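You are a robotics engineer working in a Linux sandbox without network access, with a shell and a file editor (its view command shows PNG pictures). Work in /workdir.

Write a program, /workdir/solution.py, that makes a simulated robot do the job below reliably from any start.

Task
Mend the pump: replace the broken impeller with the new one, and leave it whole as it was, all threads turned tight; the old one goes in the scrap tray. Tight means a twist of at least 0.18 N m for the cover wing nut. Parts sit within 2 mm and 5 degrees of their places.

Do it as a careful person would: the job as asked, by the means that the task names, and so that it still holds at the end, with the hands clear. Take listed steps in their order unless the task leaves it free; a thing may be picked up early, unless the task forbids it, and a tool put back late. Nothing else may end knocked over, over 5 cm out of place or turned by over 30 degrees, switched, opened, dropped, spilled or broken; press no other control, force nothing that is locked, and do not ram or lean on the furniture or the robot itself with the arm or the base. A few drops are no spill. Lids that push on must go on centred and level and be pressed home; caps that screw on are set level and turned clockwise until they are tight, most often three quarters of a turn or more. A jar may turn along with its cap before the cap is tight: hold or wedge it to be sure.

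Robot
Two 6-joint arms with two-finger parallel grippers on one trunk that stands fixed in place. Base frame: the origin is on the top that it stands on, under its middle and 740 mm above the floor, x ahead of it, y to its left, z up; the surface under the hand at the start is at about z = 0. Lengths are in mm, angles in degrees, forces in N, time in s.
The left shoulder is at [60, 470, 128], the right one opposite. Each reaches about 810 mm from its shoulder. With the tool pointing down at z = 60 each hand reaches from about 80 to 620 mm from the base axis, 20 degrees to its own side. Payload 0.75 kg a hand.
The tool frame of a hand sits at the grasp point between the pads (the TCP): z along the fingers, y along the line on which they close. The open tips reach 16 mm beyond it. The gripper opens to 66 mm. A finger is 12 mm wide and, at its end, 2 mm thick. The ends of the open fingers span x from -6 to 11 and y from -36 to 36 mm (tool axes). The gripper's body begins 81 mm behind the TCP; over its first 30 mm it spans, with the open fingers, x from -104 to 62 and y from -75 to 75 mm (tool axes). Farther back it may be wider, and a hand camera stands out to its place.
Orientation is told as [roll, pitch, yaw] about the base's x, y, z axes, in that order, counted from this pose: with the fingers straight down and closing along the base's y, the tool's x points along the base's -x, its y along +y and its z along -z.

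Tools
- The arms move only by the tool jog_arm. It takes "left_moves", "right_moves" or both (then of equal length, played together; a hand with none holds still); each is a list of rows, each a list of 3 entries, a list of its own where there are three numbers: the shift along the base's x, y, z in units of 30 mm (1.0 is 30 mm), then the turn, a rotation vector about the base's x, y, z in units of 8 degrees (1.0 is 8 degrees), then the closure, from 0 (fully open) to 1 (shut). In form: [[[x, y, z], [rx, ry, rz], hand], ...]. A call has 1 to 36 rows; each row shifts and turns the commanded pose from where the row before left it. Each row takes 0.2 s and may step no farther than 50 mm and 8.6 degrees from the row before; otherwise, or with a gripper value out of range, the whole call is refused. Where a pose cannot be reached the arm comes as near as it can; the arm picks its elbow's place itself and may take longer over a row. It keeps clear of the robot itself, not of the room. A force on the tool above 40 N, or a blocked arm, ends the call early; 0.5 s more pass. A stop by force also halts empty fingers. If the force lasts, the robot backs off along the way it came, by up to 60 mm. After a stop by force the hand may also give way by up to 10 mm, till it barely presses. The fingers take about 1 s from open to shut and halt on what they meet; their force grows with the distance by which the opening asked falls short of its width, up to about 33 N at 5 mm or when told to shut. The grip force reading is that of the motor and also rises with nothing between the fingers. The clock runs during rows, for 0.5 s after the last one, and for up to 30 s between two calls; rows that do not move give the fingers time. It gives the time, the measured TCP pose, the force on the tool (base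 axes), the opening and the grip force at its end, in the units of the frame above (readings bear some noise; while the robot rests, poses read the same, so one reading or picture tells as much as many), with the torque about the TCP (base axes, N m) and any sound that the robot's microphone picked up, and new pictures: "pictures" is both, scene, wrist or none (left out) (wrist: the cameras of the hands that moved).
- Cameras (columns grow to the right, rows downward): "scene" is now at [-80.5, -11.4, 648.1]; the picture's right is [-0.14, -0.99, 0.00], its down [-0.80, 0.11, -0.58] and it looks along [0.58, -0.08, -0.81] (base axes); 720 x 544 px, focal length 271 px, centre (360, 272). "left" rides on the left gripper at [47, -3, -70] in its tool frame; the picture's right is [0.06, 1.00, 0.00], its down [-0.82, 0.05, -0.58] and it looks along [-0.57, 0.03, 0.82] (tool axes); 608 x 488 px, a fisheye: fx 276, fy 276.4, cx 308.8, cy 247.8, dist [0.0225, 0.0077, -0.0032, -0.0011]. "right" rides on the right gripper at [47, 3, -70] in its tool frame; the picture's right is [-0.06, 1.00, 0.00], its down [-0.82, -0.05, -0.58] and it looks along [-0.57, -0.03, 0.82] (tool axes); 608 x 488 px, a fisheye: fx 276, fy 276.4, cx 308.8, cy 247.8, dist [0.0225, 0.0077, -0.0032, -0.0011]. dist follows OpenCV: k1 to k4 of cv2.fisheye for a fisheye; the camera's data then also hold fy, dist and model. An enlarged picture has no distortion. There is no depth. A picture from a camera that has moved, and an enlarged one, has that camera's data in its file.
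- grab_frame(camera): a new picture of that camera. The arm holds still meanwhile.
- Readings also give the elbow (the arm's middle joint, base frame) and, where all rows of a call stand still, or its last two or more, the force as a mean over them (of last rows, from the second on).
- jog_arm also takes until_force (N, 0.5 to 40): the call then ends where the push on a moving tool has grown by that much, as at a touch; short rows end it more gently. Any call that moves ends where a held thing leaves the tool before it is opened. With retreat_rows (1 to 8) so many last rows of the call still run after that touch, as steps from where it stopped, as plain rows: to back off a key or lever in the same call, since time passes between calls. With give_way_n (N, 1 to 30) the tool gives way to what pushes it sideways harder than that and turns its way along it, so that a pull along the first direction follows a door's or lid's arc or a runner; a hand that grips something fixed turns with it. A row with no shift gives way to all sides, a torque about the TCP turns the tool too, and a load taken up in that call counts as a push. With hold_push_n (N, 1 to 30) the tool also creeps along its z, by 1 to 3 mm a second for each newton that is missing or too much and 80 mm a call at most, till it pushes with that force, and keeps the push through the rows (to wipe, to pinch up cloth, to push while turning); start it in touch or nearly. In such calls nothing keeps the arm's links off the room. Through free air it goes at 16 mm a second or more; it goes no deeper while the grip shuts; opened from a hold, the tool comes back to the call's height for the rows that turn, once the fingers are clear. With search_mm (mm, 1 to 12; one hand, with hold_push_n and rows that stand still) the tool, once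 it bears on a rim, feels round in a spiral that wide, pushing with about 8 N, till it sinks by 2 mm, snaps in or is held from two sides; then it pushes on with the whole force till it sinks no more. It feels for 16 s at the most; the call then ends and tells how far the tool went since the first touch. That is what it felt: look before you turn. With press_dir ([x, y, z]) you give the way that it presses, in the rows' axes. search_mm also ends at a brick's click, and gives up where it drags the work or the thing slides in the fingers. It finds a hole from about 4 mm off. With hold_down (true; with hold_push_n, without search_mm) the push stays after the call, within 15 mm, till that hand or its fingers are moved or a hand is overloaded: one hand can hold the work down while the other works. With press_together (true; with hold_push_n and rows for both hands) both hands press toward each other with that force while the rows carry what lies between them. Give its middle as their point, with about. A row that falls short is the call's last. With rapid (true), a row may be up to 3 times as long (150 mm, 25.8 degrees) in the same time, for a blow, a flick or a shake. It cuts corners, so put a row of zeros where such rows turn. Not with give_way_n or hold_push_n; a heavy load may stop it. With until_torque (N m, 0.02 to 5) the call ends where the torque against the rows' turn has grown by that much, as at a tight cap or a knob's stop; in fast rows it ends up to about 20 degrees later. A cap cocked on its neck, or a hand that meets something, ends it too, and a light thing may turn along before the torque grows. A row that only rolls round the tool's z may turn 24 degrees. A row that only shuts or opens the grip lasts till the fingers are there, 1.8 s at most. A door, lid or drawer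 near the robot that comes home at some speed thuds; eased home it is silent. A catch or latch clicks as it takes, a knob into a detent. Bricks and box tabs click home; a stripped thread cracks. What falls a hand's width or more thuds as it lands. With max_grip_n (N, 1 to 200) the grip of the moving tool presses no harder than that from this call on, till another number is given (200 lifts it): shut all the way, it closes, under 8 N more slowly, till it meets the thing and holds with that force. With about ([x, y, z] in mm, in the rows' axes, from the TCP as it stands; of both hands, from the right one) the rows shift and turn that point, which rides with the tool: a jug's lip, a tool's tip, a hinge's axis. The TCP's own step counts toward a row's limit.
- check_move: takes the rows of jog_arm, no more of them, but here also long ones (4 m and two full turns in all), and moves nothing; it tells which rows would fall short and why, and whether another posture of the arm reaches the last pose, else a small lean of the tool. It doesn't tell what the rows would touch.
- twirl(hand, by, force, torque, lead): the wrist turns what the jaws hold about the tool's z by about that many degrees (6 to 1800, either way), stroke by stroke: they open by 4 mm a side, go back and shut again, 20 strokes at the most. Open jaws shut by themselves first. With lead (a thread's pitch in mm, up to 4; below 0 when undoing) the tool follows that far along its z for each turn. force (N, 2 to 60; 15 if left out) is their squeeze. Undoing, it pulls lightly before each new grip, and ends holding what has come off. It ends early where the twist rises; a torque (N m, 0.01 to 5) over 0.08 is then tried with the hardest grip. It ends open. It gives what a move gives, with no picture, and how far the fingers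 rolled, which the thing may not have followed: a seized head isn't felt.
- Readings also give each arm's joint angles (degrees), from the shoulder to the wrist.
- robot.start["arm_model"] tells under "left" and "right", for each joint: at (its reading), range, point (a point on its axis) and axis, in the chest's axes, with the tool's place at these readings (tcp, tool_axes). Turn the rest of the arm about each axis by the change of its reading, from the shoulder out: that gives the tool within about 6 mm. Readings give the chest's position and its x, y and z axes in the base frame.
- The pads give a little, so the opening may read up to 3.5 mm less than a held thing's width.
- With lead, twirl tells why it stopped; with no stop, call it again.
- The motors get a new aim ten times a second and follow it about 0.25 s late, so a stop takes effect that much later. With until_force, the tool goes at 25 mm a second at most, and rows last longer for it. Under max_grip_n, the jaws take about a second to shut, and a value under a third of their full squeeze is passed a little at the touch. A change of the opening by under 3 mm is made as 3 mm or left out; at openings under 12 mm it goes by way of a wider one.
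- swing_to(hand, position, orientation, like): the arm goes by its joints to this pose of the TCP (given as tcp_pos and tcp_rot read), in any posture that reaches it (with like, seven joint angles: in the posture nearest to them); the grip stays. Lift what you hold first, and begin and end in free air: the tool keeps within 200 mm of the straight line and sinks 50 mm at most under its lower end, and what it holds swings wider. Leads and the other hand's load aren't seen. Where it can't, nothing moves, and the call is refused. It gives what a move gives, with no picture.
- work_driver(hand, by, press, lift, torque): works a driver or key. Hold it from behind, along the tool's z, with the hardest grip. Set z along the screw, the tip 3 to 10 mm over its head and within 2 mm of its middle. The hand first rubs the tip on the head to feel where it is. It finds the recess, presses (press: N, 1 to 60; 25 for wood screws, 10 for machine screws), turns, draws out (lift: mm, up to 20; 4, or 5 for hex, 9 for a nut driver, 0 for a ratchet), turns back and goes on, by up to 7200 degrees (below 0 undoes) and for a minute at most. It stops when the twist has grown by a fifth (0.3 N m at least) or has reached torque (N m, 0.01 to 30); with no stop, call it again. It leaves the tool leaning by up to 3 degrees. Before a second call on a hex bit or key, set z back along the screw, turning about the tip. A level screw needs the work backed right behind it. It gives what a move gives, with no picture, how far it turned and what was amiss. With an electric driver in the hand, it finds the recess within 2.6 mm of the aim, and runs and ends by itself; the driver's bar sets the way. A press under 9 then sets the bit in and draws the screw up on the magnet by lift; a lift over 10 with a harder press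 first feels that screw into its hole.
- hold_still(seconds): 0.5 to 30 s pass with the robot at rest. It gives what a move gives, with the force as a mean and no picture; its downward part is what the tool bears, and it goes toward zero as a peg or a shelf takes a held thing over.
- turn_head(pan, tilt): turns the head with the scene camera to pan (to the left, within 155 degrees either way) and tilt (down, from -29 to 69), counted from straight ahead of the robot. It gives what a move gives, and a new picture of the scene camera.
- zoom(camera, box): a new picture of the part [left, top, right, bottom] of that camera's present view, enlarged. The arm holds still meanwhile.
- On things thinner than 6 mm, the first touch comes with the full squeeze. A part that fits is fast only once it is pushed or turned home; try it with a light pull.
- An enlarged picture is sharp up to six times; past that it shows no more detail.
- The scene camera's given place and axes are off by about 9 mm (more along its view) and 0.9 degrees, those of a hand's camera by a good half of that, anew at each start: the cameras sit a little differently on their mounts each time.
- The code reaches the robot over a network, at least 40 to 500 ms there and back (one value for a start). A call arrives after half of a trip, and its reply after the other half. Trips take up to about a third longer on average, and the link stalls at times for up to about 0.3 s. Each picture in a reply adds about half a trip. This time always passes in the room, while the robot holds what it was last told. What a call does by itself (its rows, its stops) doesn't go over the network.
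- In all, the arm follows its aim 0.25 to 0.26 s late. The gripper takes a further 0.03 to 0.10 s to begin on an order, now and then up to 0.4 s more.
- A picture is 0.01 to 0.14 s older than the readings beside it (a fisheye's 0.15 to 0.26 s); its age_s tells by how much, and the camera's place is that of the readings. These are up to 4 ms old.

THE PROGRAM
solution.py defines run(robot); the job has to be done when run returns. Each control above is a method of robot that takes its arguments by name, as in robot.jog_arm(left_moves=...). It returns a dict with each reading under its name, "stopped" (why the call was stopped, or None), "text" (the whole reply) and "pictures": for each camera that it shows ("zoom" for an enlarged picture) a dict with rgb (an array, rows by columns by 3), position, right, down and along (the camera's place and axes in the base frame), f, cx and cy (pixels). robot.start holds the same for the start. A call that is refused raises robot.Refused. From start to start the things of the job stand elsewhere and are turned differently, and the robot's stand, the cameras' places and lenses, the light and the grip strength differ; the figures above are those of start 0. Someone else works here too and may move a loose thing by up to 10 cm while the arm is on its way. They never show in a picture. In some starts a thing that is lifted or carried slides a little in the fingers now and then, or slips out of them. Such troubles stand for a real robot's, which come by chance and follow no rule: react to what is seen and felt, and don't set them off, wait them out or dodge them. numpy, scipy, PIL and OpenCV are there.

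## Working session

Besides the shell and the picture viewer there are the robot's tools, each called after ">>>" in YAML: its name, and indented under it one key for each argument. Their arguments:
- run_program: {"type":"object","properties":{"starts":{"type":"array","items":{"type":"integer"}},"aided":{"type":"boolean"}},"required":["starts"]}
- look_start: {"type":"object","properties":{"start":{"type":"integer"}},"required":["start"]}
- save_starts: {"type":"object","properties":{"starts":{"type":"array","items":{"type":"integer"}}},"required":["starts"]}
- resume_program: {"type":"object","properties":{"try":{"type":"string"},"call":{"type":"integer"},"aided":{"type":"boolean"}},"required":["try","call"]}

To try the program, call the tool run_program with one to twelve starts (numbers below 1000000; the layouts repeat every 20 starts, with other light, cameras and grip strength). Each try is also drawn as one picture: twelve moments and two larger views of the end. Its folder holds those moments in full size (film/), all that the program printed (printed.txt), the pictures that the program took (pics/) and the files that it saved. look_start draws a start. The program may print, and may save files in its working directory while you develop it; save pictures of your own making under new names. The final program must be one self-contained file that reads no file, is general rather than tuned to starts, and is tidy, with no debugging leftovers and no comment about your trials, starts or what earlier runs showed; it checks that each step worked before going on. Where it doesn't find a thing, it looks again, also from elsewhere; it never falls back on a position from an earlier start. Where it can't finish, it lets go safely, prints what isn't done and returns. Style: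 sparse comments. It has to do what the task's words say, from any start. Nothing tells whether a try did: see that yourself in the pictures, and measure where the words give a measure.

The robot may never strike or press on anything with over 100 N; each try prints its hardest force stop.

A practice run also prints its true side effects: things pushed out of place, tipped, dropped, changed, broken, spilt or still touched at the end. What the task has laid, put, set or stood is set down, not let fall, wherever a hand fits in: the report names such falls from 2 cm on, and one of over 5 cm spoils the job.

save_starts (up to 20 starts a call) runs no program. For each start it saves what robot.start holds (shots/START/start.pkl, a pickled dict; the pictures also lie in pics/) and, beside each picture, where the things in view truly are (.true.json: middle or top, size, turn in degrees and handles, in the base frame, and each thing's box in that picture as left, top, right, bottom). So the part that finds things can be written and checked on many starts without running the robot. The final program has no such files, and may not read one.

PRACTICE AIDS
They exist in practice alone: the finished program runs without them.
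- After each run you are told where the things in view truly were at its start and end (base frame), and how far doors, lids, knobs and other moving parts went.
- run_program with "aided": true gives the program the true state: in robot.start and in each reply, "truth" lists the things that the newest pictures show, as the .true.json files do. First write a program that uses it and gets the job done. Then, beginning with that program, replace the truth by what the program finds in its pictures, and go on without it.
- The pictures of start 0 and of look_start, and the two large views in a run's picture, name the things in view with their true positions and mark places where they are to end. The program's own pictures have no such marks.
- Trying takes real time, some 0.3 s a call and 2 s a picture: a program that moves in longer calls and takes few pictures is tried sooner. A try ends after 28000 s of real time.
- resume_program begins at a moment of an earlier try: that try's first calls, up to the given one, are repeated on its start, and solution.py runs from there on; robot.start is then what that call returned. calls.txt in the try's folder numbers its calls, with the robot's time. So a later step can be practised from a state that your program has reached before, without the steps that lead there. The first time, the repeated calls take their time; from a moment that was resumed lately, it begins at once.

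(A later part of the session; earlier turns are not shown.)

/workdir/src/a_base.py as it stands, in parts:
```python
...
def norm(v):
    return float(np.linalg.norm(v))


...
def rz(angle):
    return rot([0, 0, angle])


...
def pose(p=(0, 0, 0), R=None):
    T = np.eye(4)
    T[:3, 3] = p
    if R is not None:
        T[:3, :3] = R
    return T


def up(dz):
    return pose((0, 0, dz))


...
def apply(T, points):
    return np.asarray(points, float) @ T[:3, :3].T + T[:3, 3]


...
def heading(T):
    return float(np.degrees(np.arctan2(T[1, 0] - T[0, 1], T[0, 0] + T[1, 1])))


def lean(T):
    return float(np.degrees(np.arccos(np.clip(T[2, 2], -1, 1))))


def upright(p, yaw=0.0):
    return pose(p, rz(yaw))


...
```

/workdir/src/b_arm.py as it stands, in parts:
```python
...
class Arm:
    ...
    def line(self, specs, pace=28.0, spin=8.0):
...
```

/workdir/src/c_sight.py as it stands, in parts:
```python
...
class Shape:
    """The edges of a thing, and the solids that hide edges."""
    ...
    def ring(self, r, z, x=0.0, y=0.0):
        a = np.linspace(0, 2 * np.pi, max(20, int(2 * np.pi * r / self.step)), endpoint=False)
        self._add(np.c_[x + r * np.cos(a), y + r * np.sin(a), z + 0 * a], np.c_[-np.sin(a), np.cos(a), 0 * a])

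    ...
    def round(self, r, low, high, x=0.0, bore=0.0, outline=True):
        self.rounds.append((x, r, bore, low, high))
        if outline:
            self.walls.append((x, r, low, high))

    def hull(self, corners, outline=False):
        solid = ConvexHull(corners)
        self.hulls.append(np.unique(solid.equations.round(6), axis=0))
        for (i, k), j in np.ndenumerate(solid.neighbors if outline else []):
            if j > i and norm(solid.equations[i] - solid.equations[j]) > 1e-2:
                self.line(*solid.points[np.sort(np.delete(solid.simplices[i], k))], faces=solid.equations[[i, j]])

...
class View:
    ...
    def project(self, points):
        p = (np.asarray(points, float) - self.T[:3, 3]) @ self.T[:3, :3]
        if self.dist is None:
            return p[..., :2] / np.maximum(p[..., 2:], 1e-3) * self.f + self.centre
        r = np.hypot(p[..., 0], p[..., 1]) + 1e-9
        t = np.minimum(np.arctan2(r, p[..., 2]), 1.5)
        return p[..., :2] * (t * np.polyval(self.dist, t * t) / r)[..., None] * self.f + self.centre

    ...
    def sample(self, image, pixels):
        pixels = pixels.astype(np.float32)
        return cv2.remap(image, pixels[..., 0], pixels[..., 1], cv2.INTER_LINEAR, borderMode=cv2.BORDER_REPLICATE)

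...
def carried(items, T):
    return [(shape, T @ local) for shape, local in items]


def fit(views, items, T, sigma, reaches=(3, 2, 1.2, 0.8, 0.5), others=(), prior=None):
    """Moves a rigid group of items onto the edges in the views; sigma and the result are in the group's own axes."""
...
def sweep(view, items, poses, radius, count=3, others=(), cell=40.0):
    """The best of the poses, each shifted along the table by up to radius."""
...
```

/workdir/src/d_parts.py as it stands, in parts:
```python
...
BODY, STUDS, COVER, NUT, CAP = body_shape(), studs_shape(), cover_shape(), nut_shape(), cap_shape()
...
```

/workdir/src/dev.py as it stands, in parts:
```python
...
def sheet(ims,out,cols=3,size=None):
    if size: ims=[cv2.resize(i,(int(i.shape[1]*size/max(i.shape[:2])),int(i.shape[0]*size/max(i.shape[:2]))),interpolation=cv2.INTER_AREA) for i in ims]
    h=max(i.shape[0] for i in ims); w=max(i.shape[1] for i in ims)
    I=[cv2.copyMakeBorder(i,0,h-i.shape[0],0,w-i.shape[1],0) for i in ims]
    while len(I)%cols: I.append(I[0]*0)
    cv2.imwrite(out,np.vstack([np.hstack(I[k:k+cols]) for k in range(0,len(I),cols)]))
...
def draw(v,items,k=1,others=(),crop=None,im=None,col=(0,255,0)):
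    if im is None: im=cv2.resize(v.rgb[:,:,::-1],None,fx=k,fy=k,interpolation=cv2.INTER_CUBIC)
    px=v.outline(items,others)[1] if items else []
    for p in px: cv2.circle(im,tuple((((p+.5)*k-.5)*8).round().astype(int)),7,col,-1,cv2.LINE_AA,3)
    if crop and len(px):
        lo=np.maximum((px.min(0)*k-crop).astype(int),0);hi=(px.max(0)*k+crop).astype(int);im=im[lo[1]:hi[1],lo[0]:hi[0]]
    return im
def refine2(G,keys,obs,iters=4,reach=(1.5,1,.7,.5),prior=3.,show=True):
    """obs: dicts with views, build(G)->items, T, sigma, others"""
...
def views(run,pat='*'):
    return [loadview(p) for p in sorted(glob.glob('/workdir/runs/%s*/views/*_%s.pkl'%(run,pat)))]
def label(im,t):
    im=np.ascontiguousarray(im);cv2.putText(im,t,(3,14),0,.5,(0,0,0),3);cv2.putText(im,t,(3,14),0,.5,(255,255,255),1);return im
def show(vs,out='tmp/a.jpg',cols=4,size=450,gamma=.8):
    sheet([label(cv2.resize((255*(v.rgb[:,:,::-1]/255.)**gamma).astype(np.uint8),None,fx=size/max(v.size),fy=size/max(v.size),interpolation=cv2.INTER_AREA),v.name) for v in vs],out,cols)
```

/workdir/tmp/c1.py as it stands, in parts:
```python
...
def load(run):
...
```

View /workdir/tmp/a.jpg

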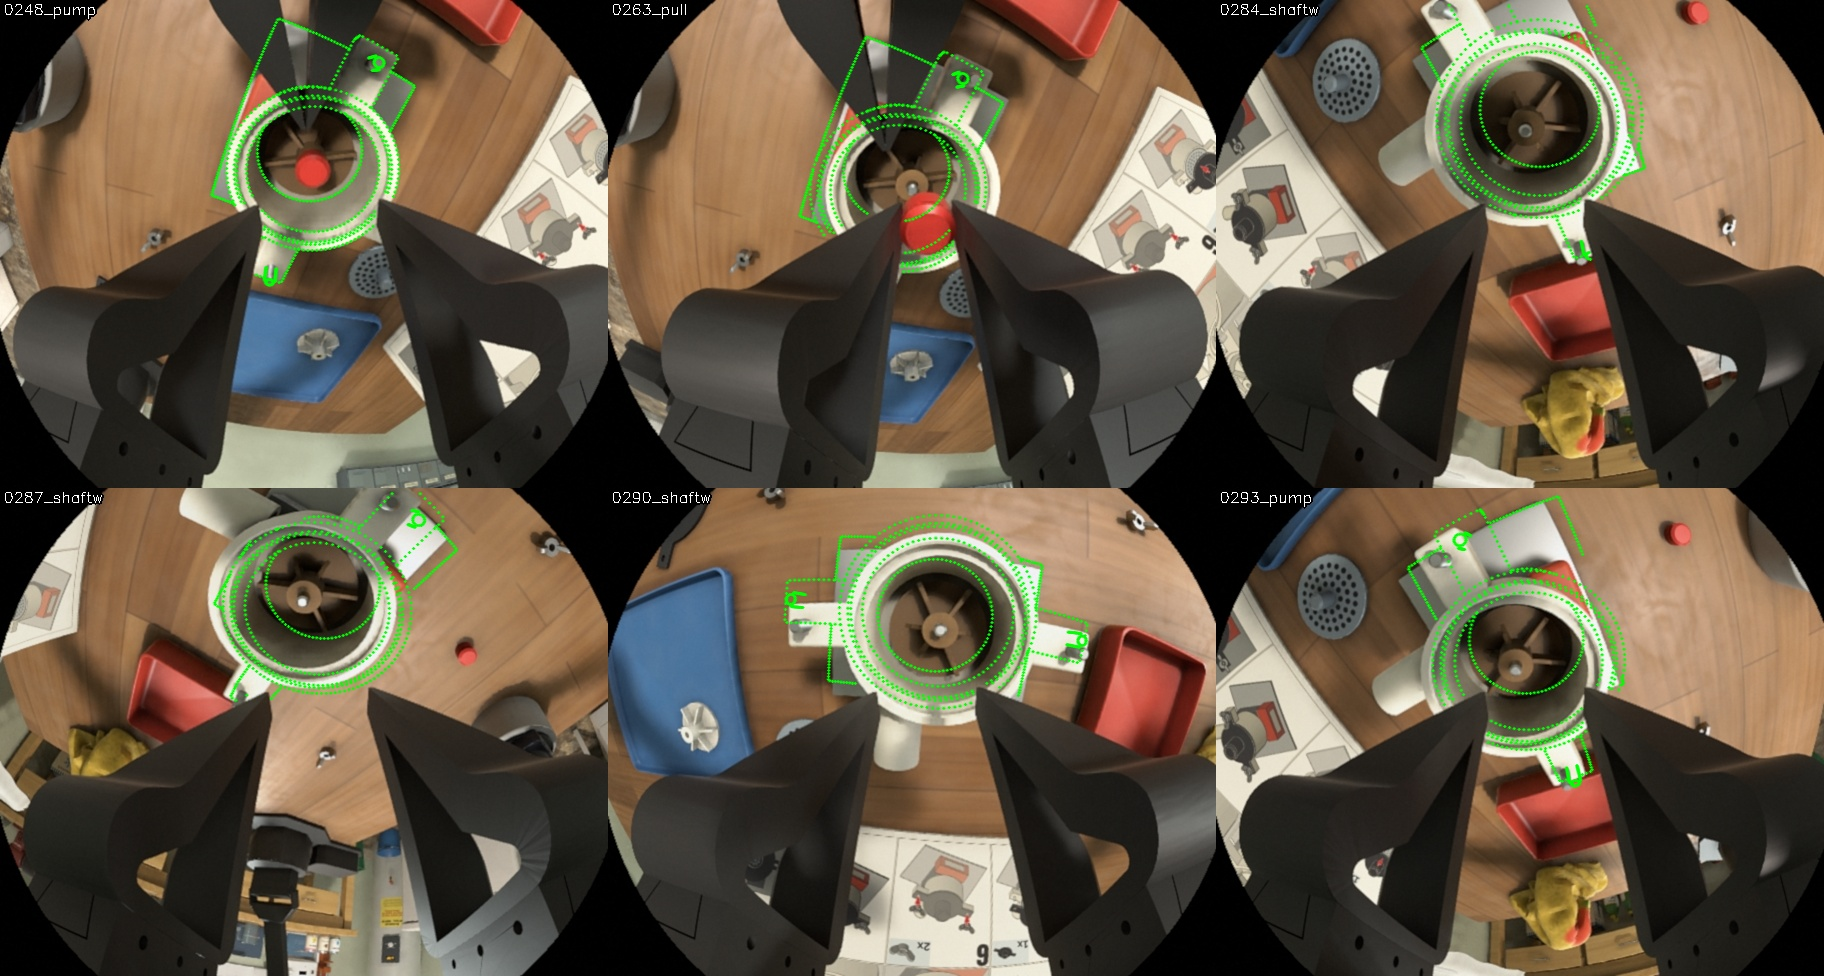

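```bash
cd /workdir; ls shots/0 shots/0/pics; cat shots/0/pics/000_scene.true.json | head -c 2500; echo; cat > tmp/v.py <<'E'
import sys;sys.path.insert(0,'src')
from dev import *
ims=[label(cv2.imread('shots/%d/pics/000_scene.png'%k),str(k)) for k in range(0,12)]
sheet(ims,'tmp/a.jpg',3,640)
E
python3 tmp/v.py
```

```text
shots/0:
pics
start.pkl

shots/0/pics:
000_left.json
000_left.png
000_left.true.json
000_right.json
000_right.png
000_right.true.json
000_scene.json
000_scene.png
000_scene.true.json
{"time_s": 0.0, "things": [{"name": "drain pump", "centre": [218.0, 43.0, 59.0], "size": [160.0, 138.0, 118.0], "yaw": -105.0, "tilt": 0, "foot_top_z": [0.0, 118.0], "box": [284, 288, 354, 356]}, {"name": "new impeller", "centre": [329.0, -200.0, 16.0], "size": [56.0, 56.0, 24.0], "yaw": -96.0, "tilt": 0, "foot_top_z": [4.0, 28.0], "box": [393, 273, 413, 290]}, {"name": "lint screen", "centre": [209.0, 45.0, 112.0], "size": [75.0, 75.0, 24.0], "yaw": -105.0, "tilt": 0, "foot_top_z": [100.0, 124.0]}, {"name": "pump cover", "centre": [209.0, 45.0, 125.0], "size": [140.0, 86.0, 40.0], "yaw": -105.0, "tilt": 0, "foot_top_z": [105.0, 145.0], "box": [285, 295, 346, 329]}, {"name": "cover wing nut", "centre": [224.0, 103.0, 120.0], "size": [36.0, 16.0, 20.0], "yaw": -105.0, "tilt": 0, "foot_top_z": [110.0, 130.0], "box": [281, 302, 297, 311]}, {"name": "cover wing nut", "centre": [194.0, -13.0, 120.0], "size": [36.0, 16.0, 20.0], "yaw": -105.0, "tilt": 0, "foot_top_z": [110.0, 130.0], "box": [333, 308, 350, 317]}, {"name": "scrap tray", "top": [285.0, 231.0, 4.0], "size": [124.0, 124.0], "yaw": -78.0}, {"name": "yellow t-shirt", "centre": [386.0, 487.0, 34.0], "corners": [[284.0, 411.0, 6.0], [367.0, 379.0, 13.0], [496.0, 476.0, 9.0], [410.0, 588.0, 2.0]], "top_z": 120.0, "own_corners":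 [[387.0, 418.0, 2.0], [387.0, 474.0, 1.0], [480.0, 515.0, 1.0], [305.0, 428.0, 5.0]], "lies_open": 0.21, "neck": [392.0, 578.0, 2.0], "box": [115, 258, 200, 321]}, {"name": "drain pump leaflet", "centre": [527.0, 19.0, 133.0], "size": [420.0, 193.0, 265.0], "yaw": -89.0, "tilt": 0, "foot_top_z": [0.0, 265.0], "box": [230, 150, 393, 270]}, {"name": "scrap tray", "centre": [285.0, 231.0, 18.0], "size": [130.0, 130.0, 35.0], "yaw": -78.0, "tilt": 0, "foot_top_z": [0.0, 35.0], "box": [220, 281, 278, 340]}, {"name": "blue parts tray", "centre": [279.0, -246.0, 8.0], "size": [240.0, 220.0, 16.0], "yaw": -96.0, "tilt": 0, "foot_top_z": [0.0, 16.0], "box": [378, 261, 475, 332]}]}
```

View /workdir/tmp/a.jpg

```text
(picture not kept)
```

```bash
cd /workdir; cat > tmp/v.py <<'E'
import sys;sys.path.insert(0,'src')
from dev import *
from e_hand import *
for k in range(20):
    th=json.load(open('shots/%d/pics/000_scene.true.json'%k))['things'];g=lambda n:[t for t in th if t['name']==n and 'centre' in t]
    c=np.array(g('pump cover')[0]['centre']);yaw=g('pump cover')[0]['yaw'];st=pickle.load(open('shots/%d/start.pkl'%k,'rb'))
    sh={s:np.array(st['arm_model'][s]['point'][1])[:2] for s in ('left','right')}
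    D=lambda p:'%3.0f/%3.0f'%tuple(norm(np.array(p)[:2]-sh[s]) for s in sh)
    lf=g('drain pump leaflet')[0];ty=g('blue parts tray')[0];sc=g('scrap tray')[0];ni=g('new impeller')[0]
    lfront=(np.array(lf['centre'])-c)@rz(lf['yaw'])[:,1]-lf['size'][1]/2
    print(k,c[:2],yaw,'axis',D(c),'nuts',*[D(n['centre']) for n in g('cover wing nut')],'new',D(ni['centre']),'scrap',D(sc['centre']),'leaf',round(lfront),lf['centre'][:2],'blue',ty['centre'][:2],'scrap',sc['centre'][:2],sh['left'].round())
E
python3 tmp/v.py
```

```text
0 [209.  45.] -105.0 axis 450/536 nuts 402/596 501/476 new 722/381 scrap 328/736 leaf 221 [527.0, 19.0] blue [279.0, -246.0] scrap [285.0, 231.0] [ 60. 470.]
1 [383. -26.] -71.0 axis 592/549 nuts 535/585 651/517 new 781/392 scrap 383/703 leaf 121 [600.0, -52.0] blue [342.0, -299.0] scrap [316.0, 185.0] [ 60. 470.]
2 [266. -16.] -136.0 axis 528/499 nuts 509/555 552/444 new 783/373 scrap 384/716 leaf 207 [572.0, 44.0] blue [322.0, -305.0] scrap [327.0, 194.0] [ 60. 470.]
3 [267. -10.] -95.0 axis 523/504 nuts 471/561 577/448 new 789/376 scrap 380/716 leaf 214 [576.0, -41.0] blue [325.0, -307.0] scrap [324.0, 196.0] [ 60. 470.]
4 [291. -34.] -99.0 axis 554/493 nuts 506/551 605/438 new 789/377 scrap 392/719 leaf 178 [573.0, 62.0] blue [332.0, -311.0] scrap [337.0, 193.0] [ 60. 470.]
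5 [338.  43.] -97.0 axis 510/583 nuts 465/640 556/529 new 720/452 scrap 362/763 leaf 156 [591.0, 1.0] blue [348.0, -215.0] scrap [340.0, 240.0] [ 60. 470.]
6 [325. -52.] -109.0 axis 585/495 nuts 546/553 629/437 new 767/344 scrap 379/699 leaf 122 [545.0, -89.0] blue [280.0, -300.0] scrap [308.0, 183.0] [ 60. 470.]
7 [203.  25.] -147.0 axis 467/515 nuts 455/562 488/470 new 714/351 scrap 299/737 leaf 202 [502.0, 107.0] blue [263.0, -267.0] scrap [253.0, 241.0] [ 60. 470.]
8 [234. -29.] -86.0 axis 528/474 nuts 471/529 587/421 new 772/394 scrap 384/717 leaf 245 [579.0, -70.0] blue [331.0, -284.0] scrap [328.0, 195.0] [ 60. 470.]
9 [250. -17.] -115.0 axis 523/491 nuts 484/551 567/431 new 795/389 scrap 422/721 leaf 234 [582.0, -6.0] blue [338.0, -304.0] scrap [368.0, 182.0] [ 60. 470.]Traceback (most recent call last):
  File "/workdir/tmp/v.py", line 9, in <module>
    lf=g('drain pump leaflet')[0];ty=g('blue parts tray')[0];sc=g('scrap tray')[0];ni=g('new impeller')[0]
       ~~~~~~~~~~~~~~~~~~~~~~~^^^
IndexError: list index out of range
```

```bash
cd /workdir; sed -i "s/for k in range(20):/for k in range(10,20):/; s/lf=g('drain pump leaflet')\[0\]/lf=(g('drain pump leaflet')+[dict(centre=[999,0,0],yaw=-90,size=[0,0])])[0]/" tmp/v.py; python3 tmp/v.py
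cat > tmp/v2.py <<'E'
import sys;sys.path.insert(0,'src')
from dev import *
vs=views('017','new')+views('017','neww')[:1]+views('013','*laid')[:8]+views('014','*')[:4]
print([v.name for v in vs]);show(vs,'tmp/a.jpg',4,450)
E
python3 tmp/v2.py; ls runs/013*/views runs/014*/views
```

```text
10 [166.  43.] -95.0 axis 440/524 nuts 384/584 497/464 new 726/372 scrap 299/745 leaf 833 [999, 0] blue [281.0, -259.0] scrap [260.0, 248.0] [ 60. 470.]
11 [264.   8.] -115.0 axis 505/520 nuts 468/580 546/460 new 766/404 scrap 381/717 leaf 202 [563.0, -36.0] blue [336.0, -275.0] scrap [325.0, 196.0] [ 60. 470.]
12 [244. -45.] -127.0 axis 547/463 nuts 516/522 582/405 new 786/384 scrap 396/674 leaf 254 [595.0, -69.0] blue [329.0, -299.0] scrap [304.0, 158.0] [ 60. 470.]
13 [293. -35.] -99.0 axis 556/493 nuts 507/550 607/438 new 788/388 scrap 396/705 leaf 174 [569.0, -127.0] blue [335.0, -300.0] scrap [331.0, 181.0] [ 60. 470.]
14 [259. -39.] -65.0 axis 547/475 nuts 487/515 606/439 new 802/400 scrap 374/712 leaf 221 [578.0, 68.0] blue [360.0, -312.0] scrap [314.0, 195.0] [ 60. 470.]
15 [281.  64.] -138.0 axis 462/578 nuts 452/633 480/525 new 732/414 scrap 380/778 leaf 189 [577.0, -48.0] blue [324.0, -246.0] scrap [366.0, 245.0] [ 60. 470.]
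16 [283. -62.] -96.0 axis 577/465 nuts 525/521 630/411 new 769/346 scrap 384/641 leaf 170 [549.0, -3.0] blue [295.0, -311.0] scrap [256.0, 140.0] [ 60. 470.]
17 [342. -12.] -88.0 axis 558/538 nuts 506/589 612/489 new 781/403 scrap 393/710 leaf 136 [576.0, -109.0] blue [343.0, -288.0] scrap [332.0, 186.0] [ 60. 470.]
18 [356.  -4.] -130.0 axis 559/552 nuts 544/612 580/493 new 774/399 scrap 411/732 leaf 145 [597.0, 27.0] blue [328.0, -274.0] scrap [366.0, 195.0] [ 60. 470.]
19 [236.  49.] -42.0 axis 456/548 nuts 403/574 511/528 new 698/453 scrap 304/807 leaf 235 [565.0, 130.0] blue [335.0, -200.0] scrap [310.0, 297.0] [ 60. 470.]
['0338_new', '0341_new', '0344_new', '0337_neww', '0178_laid', '0182_coverlaid', '0185_coverlaid', '0206_screenheld', '0209_screenheld', '0210_screenheldz', '0216_laid']
runs/013_start3/views:
0167_coverheld.pkl
0171_coverheld.pkl
0172_coverheldz.pkl
0178_laid.pkl
0181_coverlaidw.pkl
0182_coverlaid.pkl
0184_coverlaidw.pkl
0185_coverlaid.pkl
0187_screenw.pkl
0188_screen.pkl
0190_screenw.pkl
0191_screen.pkl
0193_screenw.pkl
0194_screen.pkl
0196_screenw.pkl
0197_screen.pkl

runs/014_start3/views:
0206_screenheld.pkl
0209_screenheld.pkl
0210_screenheldz.pkl
0216_laid.pkl
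0219_screenlaidw.pkl
0220_screenlaid.pkl
0222_screenlaidw.pkl
0223_screenlaid.pkl
0225_insidew.pkl
0226_inside.pkl
0228_insidew.pkl
0229_inside.pkl
0231_insidew.pkl
0232_inside.pkl
0234_insidew.pkl
0235_inside.pkl
```

View /workdir/tmp/a.jpg

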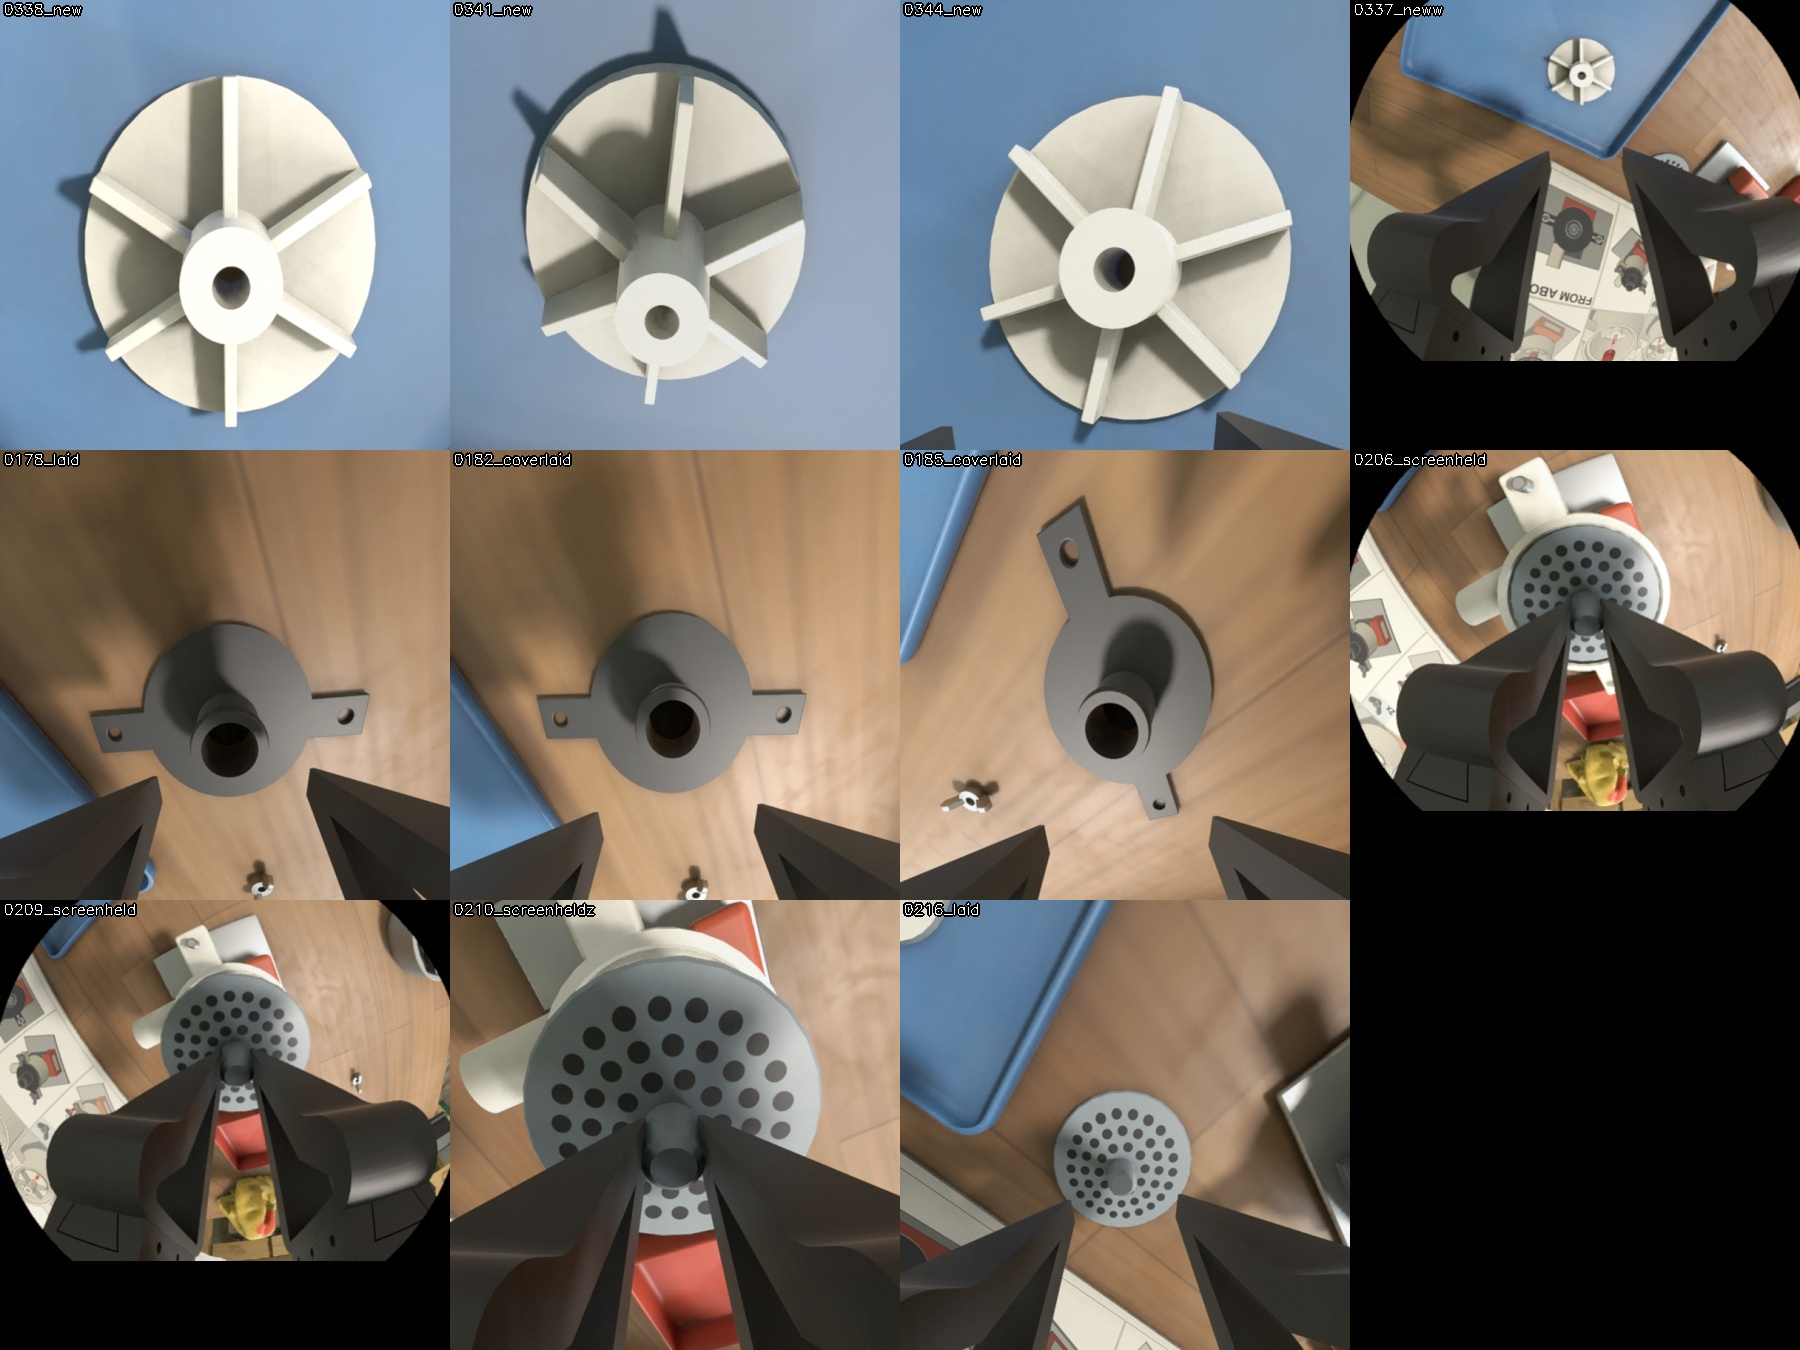

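```bash
cd /workdir; cat > tmp/g1.py <<'E'
import sys;sys.path.insert(0,'src')
from dev import *
from e_hand import *
np.set_printoptions(suppress=True,precision=2,linewidth=200)
def imp(G):
    s=Shape(1.2)
    for r,z in ((G['R'],0),(G['R'],G['t']),(G['h'],24),(G['b'],24)): s.ring(r,z)
    s.round(G['R'],0,G['t'],outline=False);s.round(G['h'],G['t'],24)
    for a in range(0,360,60):
        s.hull(np.array([(x,y,z) for x,zz in ((G['h'],G['v0']),(G['ro'],G['v1'])) for y in (G['w'],-G['w']) for z in (G['t']-.5,zz)])@rz(a).T,True)
    return [(s,pose())]
G=dict(R=28,t=3,h=8,b=3.1,v0=14,v1=13,ro=27.9,w=1.2)
vs=views('017','new');obs=[]
for v in vs:
    c=sweep(v,imp(G),[upright((369,-256,4),y) for y in range(0,60,6)],10)
    f=max((fit([v],imp(G),T,[3,3,3,2,2,5]) for T in c),key=lambda f:f.quality);print(f.quality,f.p,heading(f.T))
    obs.append(dict(views=[v],build=imp,T=f.T,sigma=[3,3,3,2,2,5]))
G=refine2(G,list(G),obs,8,(2,2,1.5,1,.7,.5))
ims=[draw(o['views'][0],carried(imp(G),o['T'])) for o in obs];print([(o['T'][:3,3],lean(o['T'])) for o in obs])
OPEN=[(BODY,pose()),(STUDS,pose())]
def sh(G2):
    s=Shape(.6);s.ring(G2['r0'],G2['z0']);s.ring(G2['r1'],G2['z1']);s.round(G2['r1'],80,G2['z1'])
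    o=Shape(1.2);o.ring(G['h'],G2['zi']+24);o.ring(G['R'],G2['zi']+G['t']);o.round(G['h'],G2['zi'],G2['zi']+24)
    return OPEN+[(s,pose()),(o,pose())]
G2=dict(r0=2,z0=93,r1=3,z1=92,zi=60);obs=[]
for v,w in zip(views('017','shaft'),views('017','shaftw')):
    W=pose((7.9,1.3,0))@v.extra['W']@upright((0,0,0),2.7);f=fit([w],OPEN,W,[3,3,1,.3,.3,2])
    obs.append(dict(views=[v,w],build=sh,T=f.T,sigma=[1,1,1,.3,.3,1]))
G2=refine2(G2,list(G2),obs,8,(1.5,1,.7,.5))
ims+=[draw(o['views'][0],carried(sh(G2),o['T'])) for o in obs]
sheet(ims,'tmp/a.jpg',3)
E
time python3 tmp/g1.py
```

```text
0.7037037037037037 [ 370.09 -254.56    5.33] 31.177020968634086
0.63125 [ 371.03 -254.66    5.65] 31.21259825632443
0.7044444444444444 [ 371.23 -254.65    5.23] 31.15618879844245
0.79 R=27.28(0.06) t=3.00(3.00) h=8.74(0.02) b=3.19(0.02) v0=13.88(0.06) v1=12.05(0.06) ro=27.08(0.06) w=1.20(0.00)
[(array([ 369.54, -254.95,    9.22]), 0.18984533688268712), (array([ 371.32, -258.25,   11.16]), 0.09506525329622108), (array([ 371.34, -254.21,    8.4 ]), 0.2275353617268181)]
0.761 r0=2.01(0.01) z0=92.26(0.07) r1=3.02(0.01) z1=91.17(0.07) zi=62.84(0.05)
real	0m5.393s
user	0m5.143s
sys	0m0.252s
```

View /workdir/tmp/a.jpg

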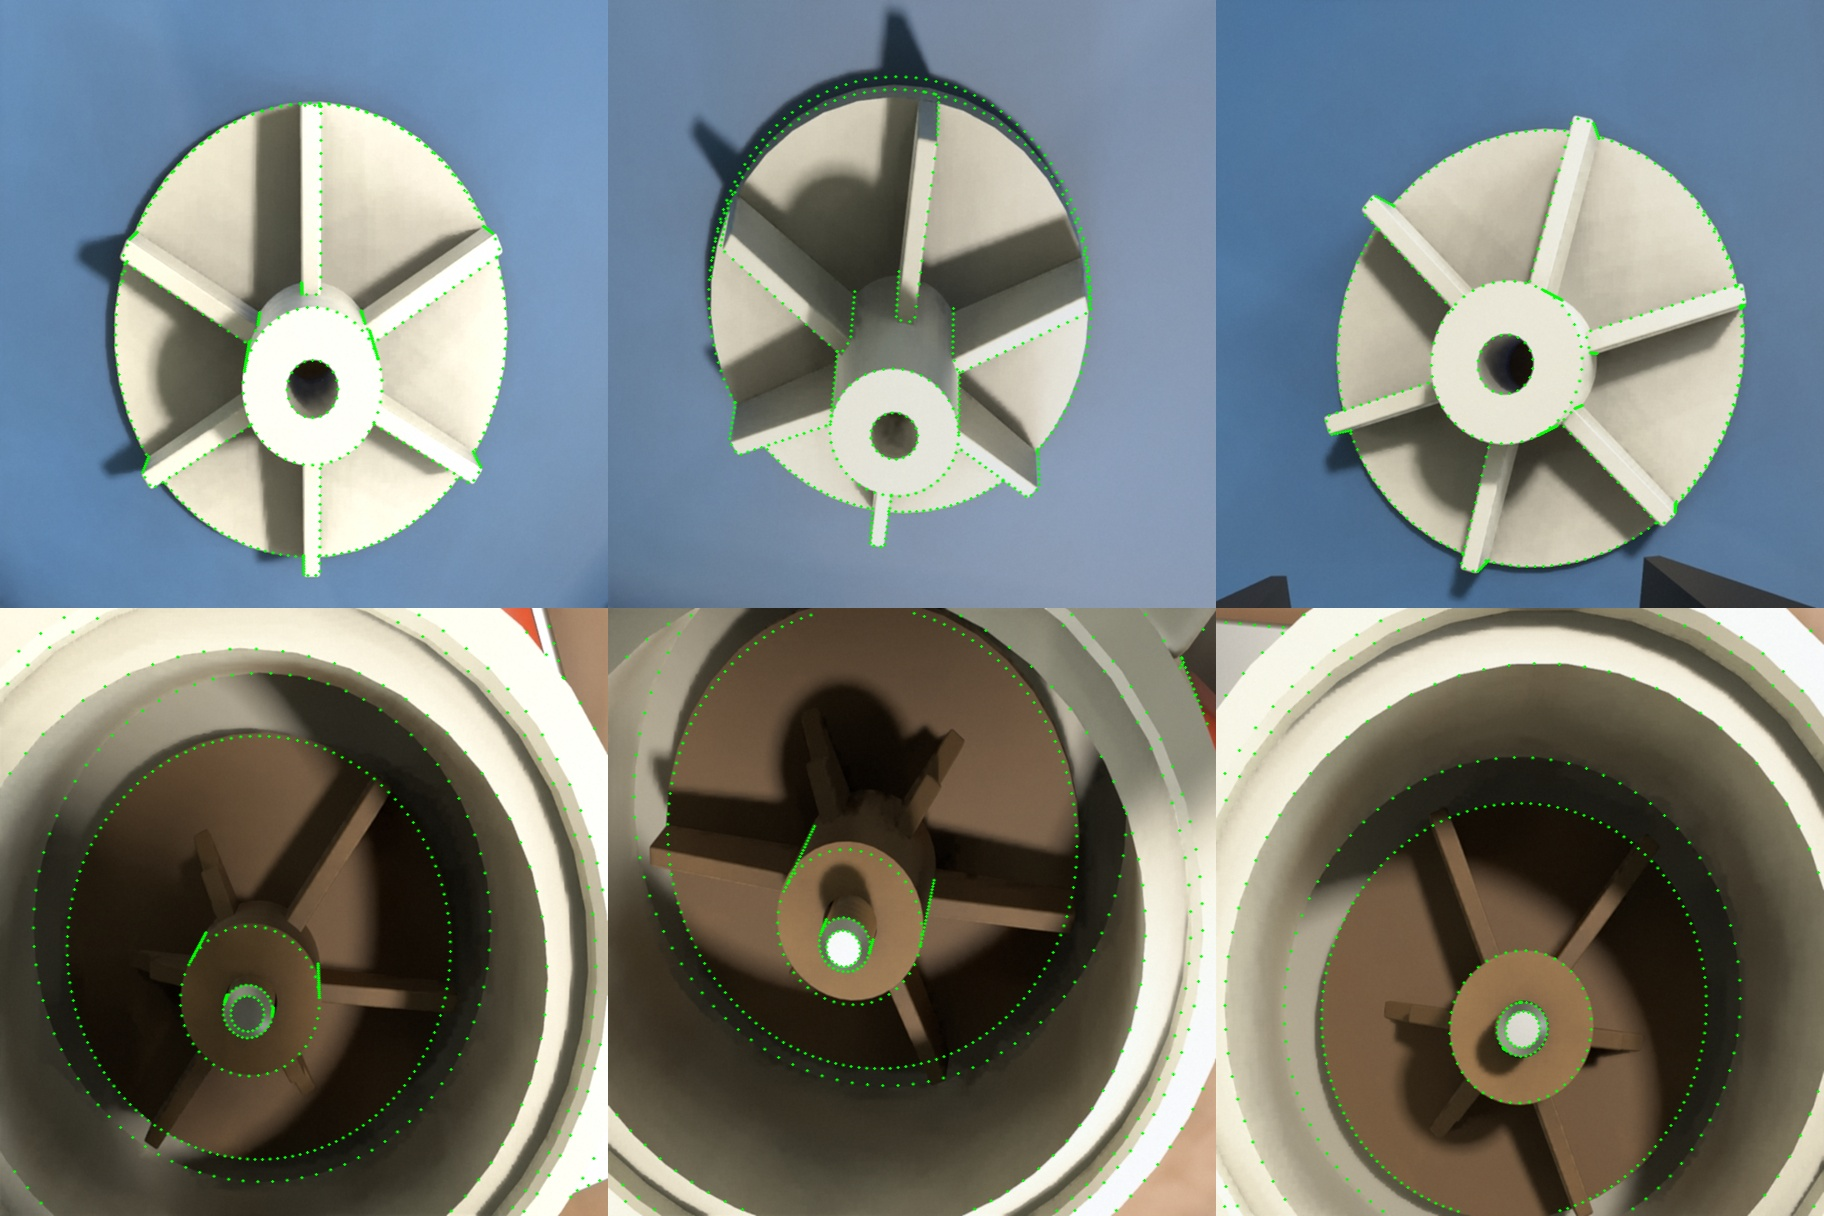

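```bash
cd /workdir; sed -i "s/G=refine2(G,list(G),obs,8,(2,2,1.5,1,.7,.5))/G.update(h=9,b=3.3,v1=12,t=2.5);G=refine2(G,['h','b','v0','v1','ro'],obs,8,(1,1,.7,.5))/; s/G2=dict(r0=2,z0=93,r1=3,z1=92,zi=60)/G2=dict(r0=2,z0=92,r1=3,z1=91,zi=60)/" tmp/g1.py; python3 tmp/g1.py
cat > tmp/g2.py <<'E'
import sys;sys.path.insert(0,'src')
from dev import *
from e_hand import *
np.set_printoptions(suppress=True,precision=2,linewidth=200)
OPEN=[(BODY,pose()),(STUDS,pose())]
def scr(G,holes=True):
    s=Shape(1.5)
    for r,z in ((G['R'],G['t']),(G['k'],G['kz']),(G['k2'],24)): s.ring(r,z)
    s.round(G['R'],0,G['t'],outline=False);s.round(G['k'],G['t'],G['kz'])
    if holes:
        for n,r,p in ((10,G['r1'],G['p1']),(16,G['r2'],G['p2']),(22,G['r3'],G['p3'])):
            for a in np.radians(np.arange(n)*360/n+p): s.ring(G['hr'],G['t'],r*np.cos(a),r*np.sin(a))
    return [(s,up(100))]
G=dict(R=37.5,t=2,k=7,kz=22.5,k2=5.5,r1=14,r2=22,r3=30,p1=0,p2=0,p3=0,hr=2.5)
obs=[];ims=[]
for v,w in zip(views('013','screen'),views('013','screenw')):
    f=fit([w],OPEN,w.extra['W'],[3,3,1,.3,.3,2],others=carried(scr(G,False),w.extra['W']));obs.append(dict(views=[v],build=lambda G:scr(G)+OPEN,T=f.T,sigma=[1,1,1,.3,.3,1]))
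    g=np.stack(np.meshgrid(np.arange(-45,45,.2),np.arange(45,-45,-.2)),-1);P=apply(f.T,np.c_[g.reshape(-1,2),np.full(450*450,102)])
    ims.append(v.sample(v.rgb,v.project(P).reshape(450,450,2))[:,:,::-1])
m=np.median(np.array(ims),0).mean(2);n,lab,st,c=cv2.connectedComponentsWithStats((m<cv2.blur(m,(60,60))*.75).astype(np.uint8))
H=np.array([((x*.2-45),(45-y*.2),s[4]) for (x,y),s in zip(c,st) if 300<s[4]<800]);r=np.hypot(H[:,0],H[:,1]);a=np.degrees(np.arctan2(H[:,1],H[:,0]))
for lo,hi,k in ((10,18,10),(18,26,16),(26,34,22)):
    s=(r>lo)&(r<hi);print(s.sum(),r[s].mean(),np.degrees(np.angle(np.exp(1j*np.radians(a[s])*k).mean()))/k,np.sqrt(H[s,2].mean()*.04/np.pi))
    i={10:'1',16:'2',22:'3'}[k];G['r'+i]=r[s].mean();G['p'+i]=np.degrees(np.angle(np.exp(1j*np.radians(a[s])*k).mean()))/k
G=refine2(G,list(G),obs,6,(1,1,.7,.5))
ims=[draw(o['views'][0],carried(scr(G),o['T'])) for o in obs[:3]]
def cov(G):
    s=Shape(1.5);t=G['t']
    s.ring(G['R'],t);s.ring(G['so'],G['top']);s.ring(G['si'],G['top']);s.round(G['R'],0,t,outline=False);s.round(G['sr'],t,G['bz']);s.round(G['br'],G['bz'],G['top'],outline=False);s.ring(G['br'],G['bz'])
    for k in (1,-1):
        s.line((k*42.5,G['w'],t),(k*G['L'],G['w'],t),(k*G['L'],-G['w'],t),(k*42.5,-G['w'],t));s.ring(G['hr'],t,k*60)
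    return [(s,pose())]
G=dict(t=5,R=43,so=14.5,top=40,si=11.75,sr=15,br=16.5,bz=35,w=10,L=70,hr=3.5);obs=[]
for v in views('013','*laid')[:3]:
    c=sweep(v,cov(G),[upright((124,-272,0),y) for y in range(0,180,3)],12)
    f=max((fit([v],cov(G),T,[3,3,1,.5,.5,5]) for T in c),key=lambda f:f.quality);print(f.quality,f.p,heading(f.T));obs.append(dict(views=[v],build=cov,T=f.T,sigma=[3,3,1,.5,.5,3]))
G=refine2(G,[k for k in G if k not in ('t','top')],obs,8,(2,1.5,1,.7,.5))
ims+=[draw(o['views'][0],carried(cov(G),o['T'])) for o in obs[:3]]
sheet(ims,'tmp/a.jpg',3)
E
python3 tmp/g2.py
```

```text
0.7037037037037037 [ 370.09 -254.56    5.33] 31.177020968634086
0.63125 [ 371.03 -254.66    5.65] 31.21259825632443
0.7044444444444444 [ 371.23 -254.65    5.23] 31.15618879844245
0.893 h=9.01(0.00) b=3.29(0.01) v0=13.73(0.01) v1=11.63(0.05) ro=27.87(0.01)
[(array([ 370.08, -254.56,    5.92]), 0.16909766329586207), (array([ 371.05, -254.81,    6.28]), 0.47577182156321), (array([ 371.23, -254.64,    5.83]), 0.21175581925134834)]
0.793 r0=2.02(0.01) z0=92.13(0.07) r1=3.02(0.01) z1=91.01(0.07) zi=60.83(0.04)
10 12.796560042860126 0.11718516889934309 2.360174359706574
16 20.58072778045072 0.13538134747768044 2.370771354494204
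22 28.459835932288467 0.18153580314030715 2.4409388202314606
0.677 R=37.23(0.01) t=2.46(0.05) k=7.16(0.02) kz=20.82(0.16) k2=5.07(0.03) r1=12.80(0.01) r2=20.58(0.01) r3=28.40(0.01) p1=0.13(0.05) p2=0.15(0.03) p3=0.15(0.02) hr=2.49(0.00)
0.6504237288135594 [ 124.54 -272.29    0.55] 159.9335623171254
0.6923076923076923 [ 124.71 -272.57    0.7 ] 159.84105797417809
0.6210526315789474 [ 124.96 -272.97    0.77] 159.99492438130542
0.83 R=43.04(0.02) so=16.13(0.02) si=11.82(0.02) sr=15.97(0.04) br=17.00(0.03) bz=35.08(0.25) w=9.79(0.02) L=70.08(0.04) hr=3.93(0.02)
```

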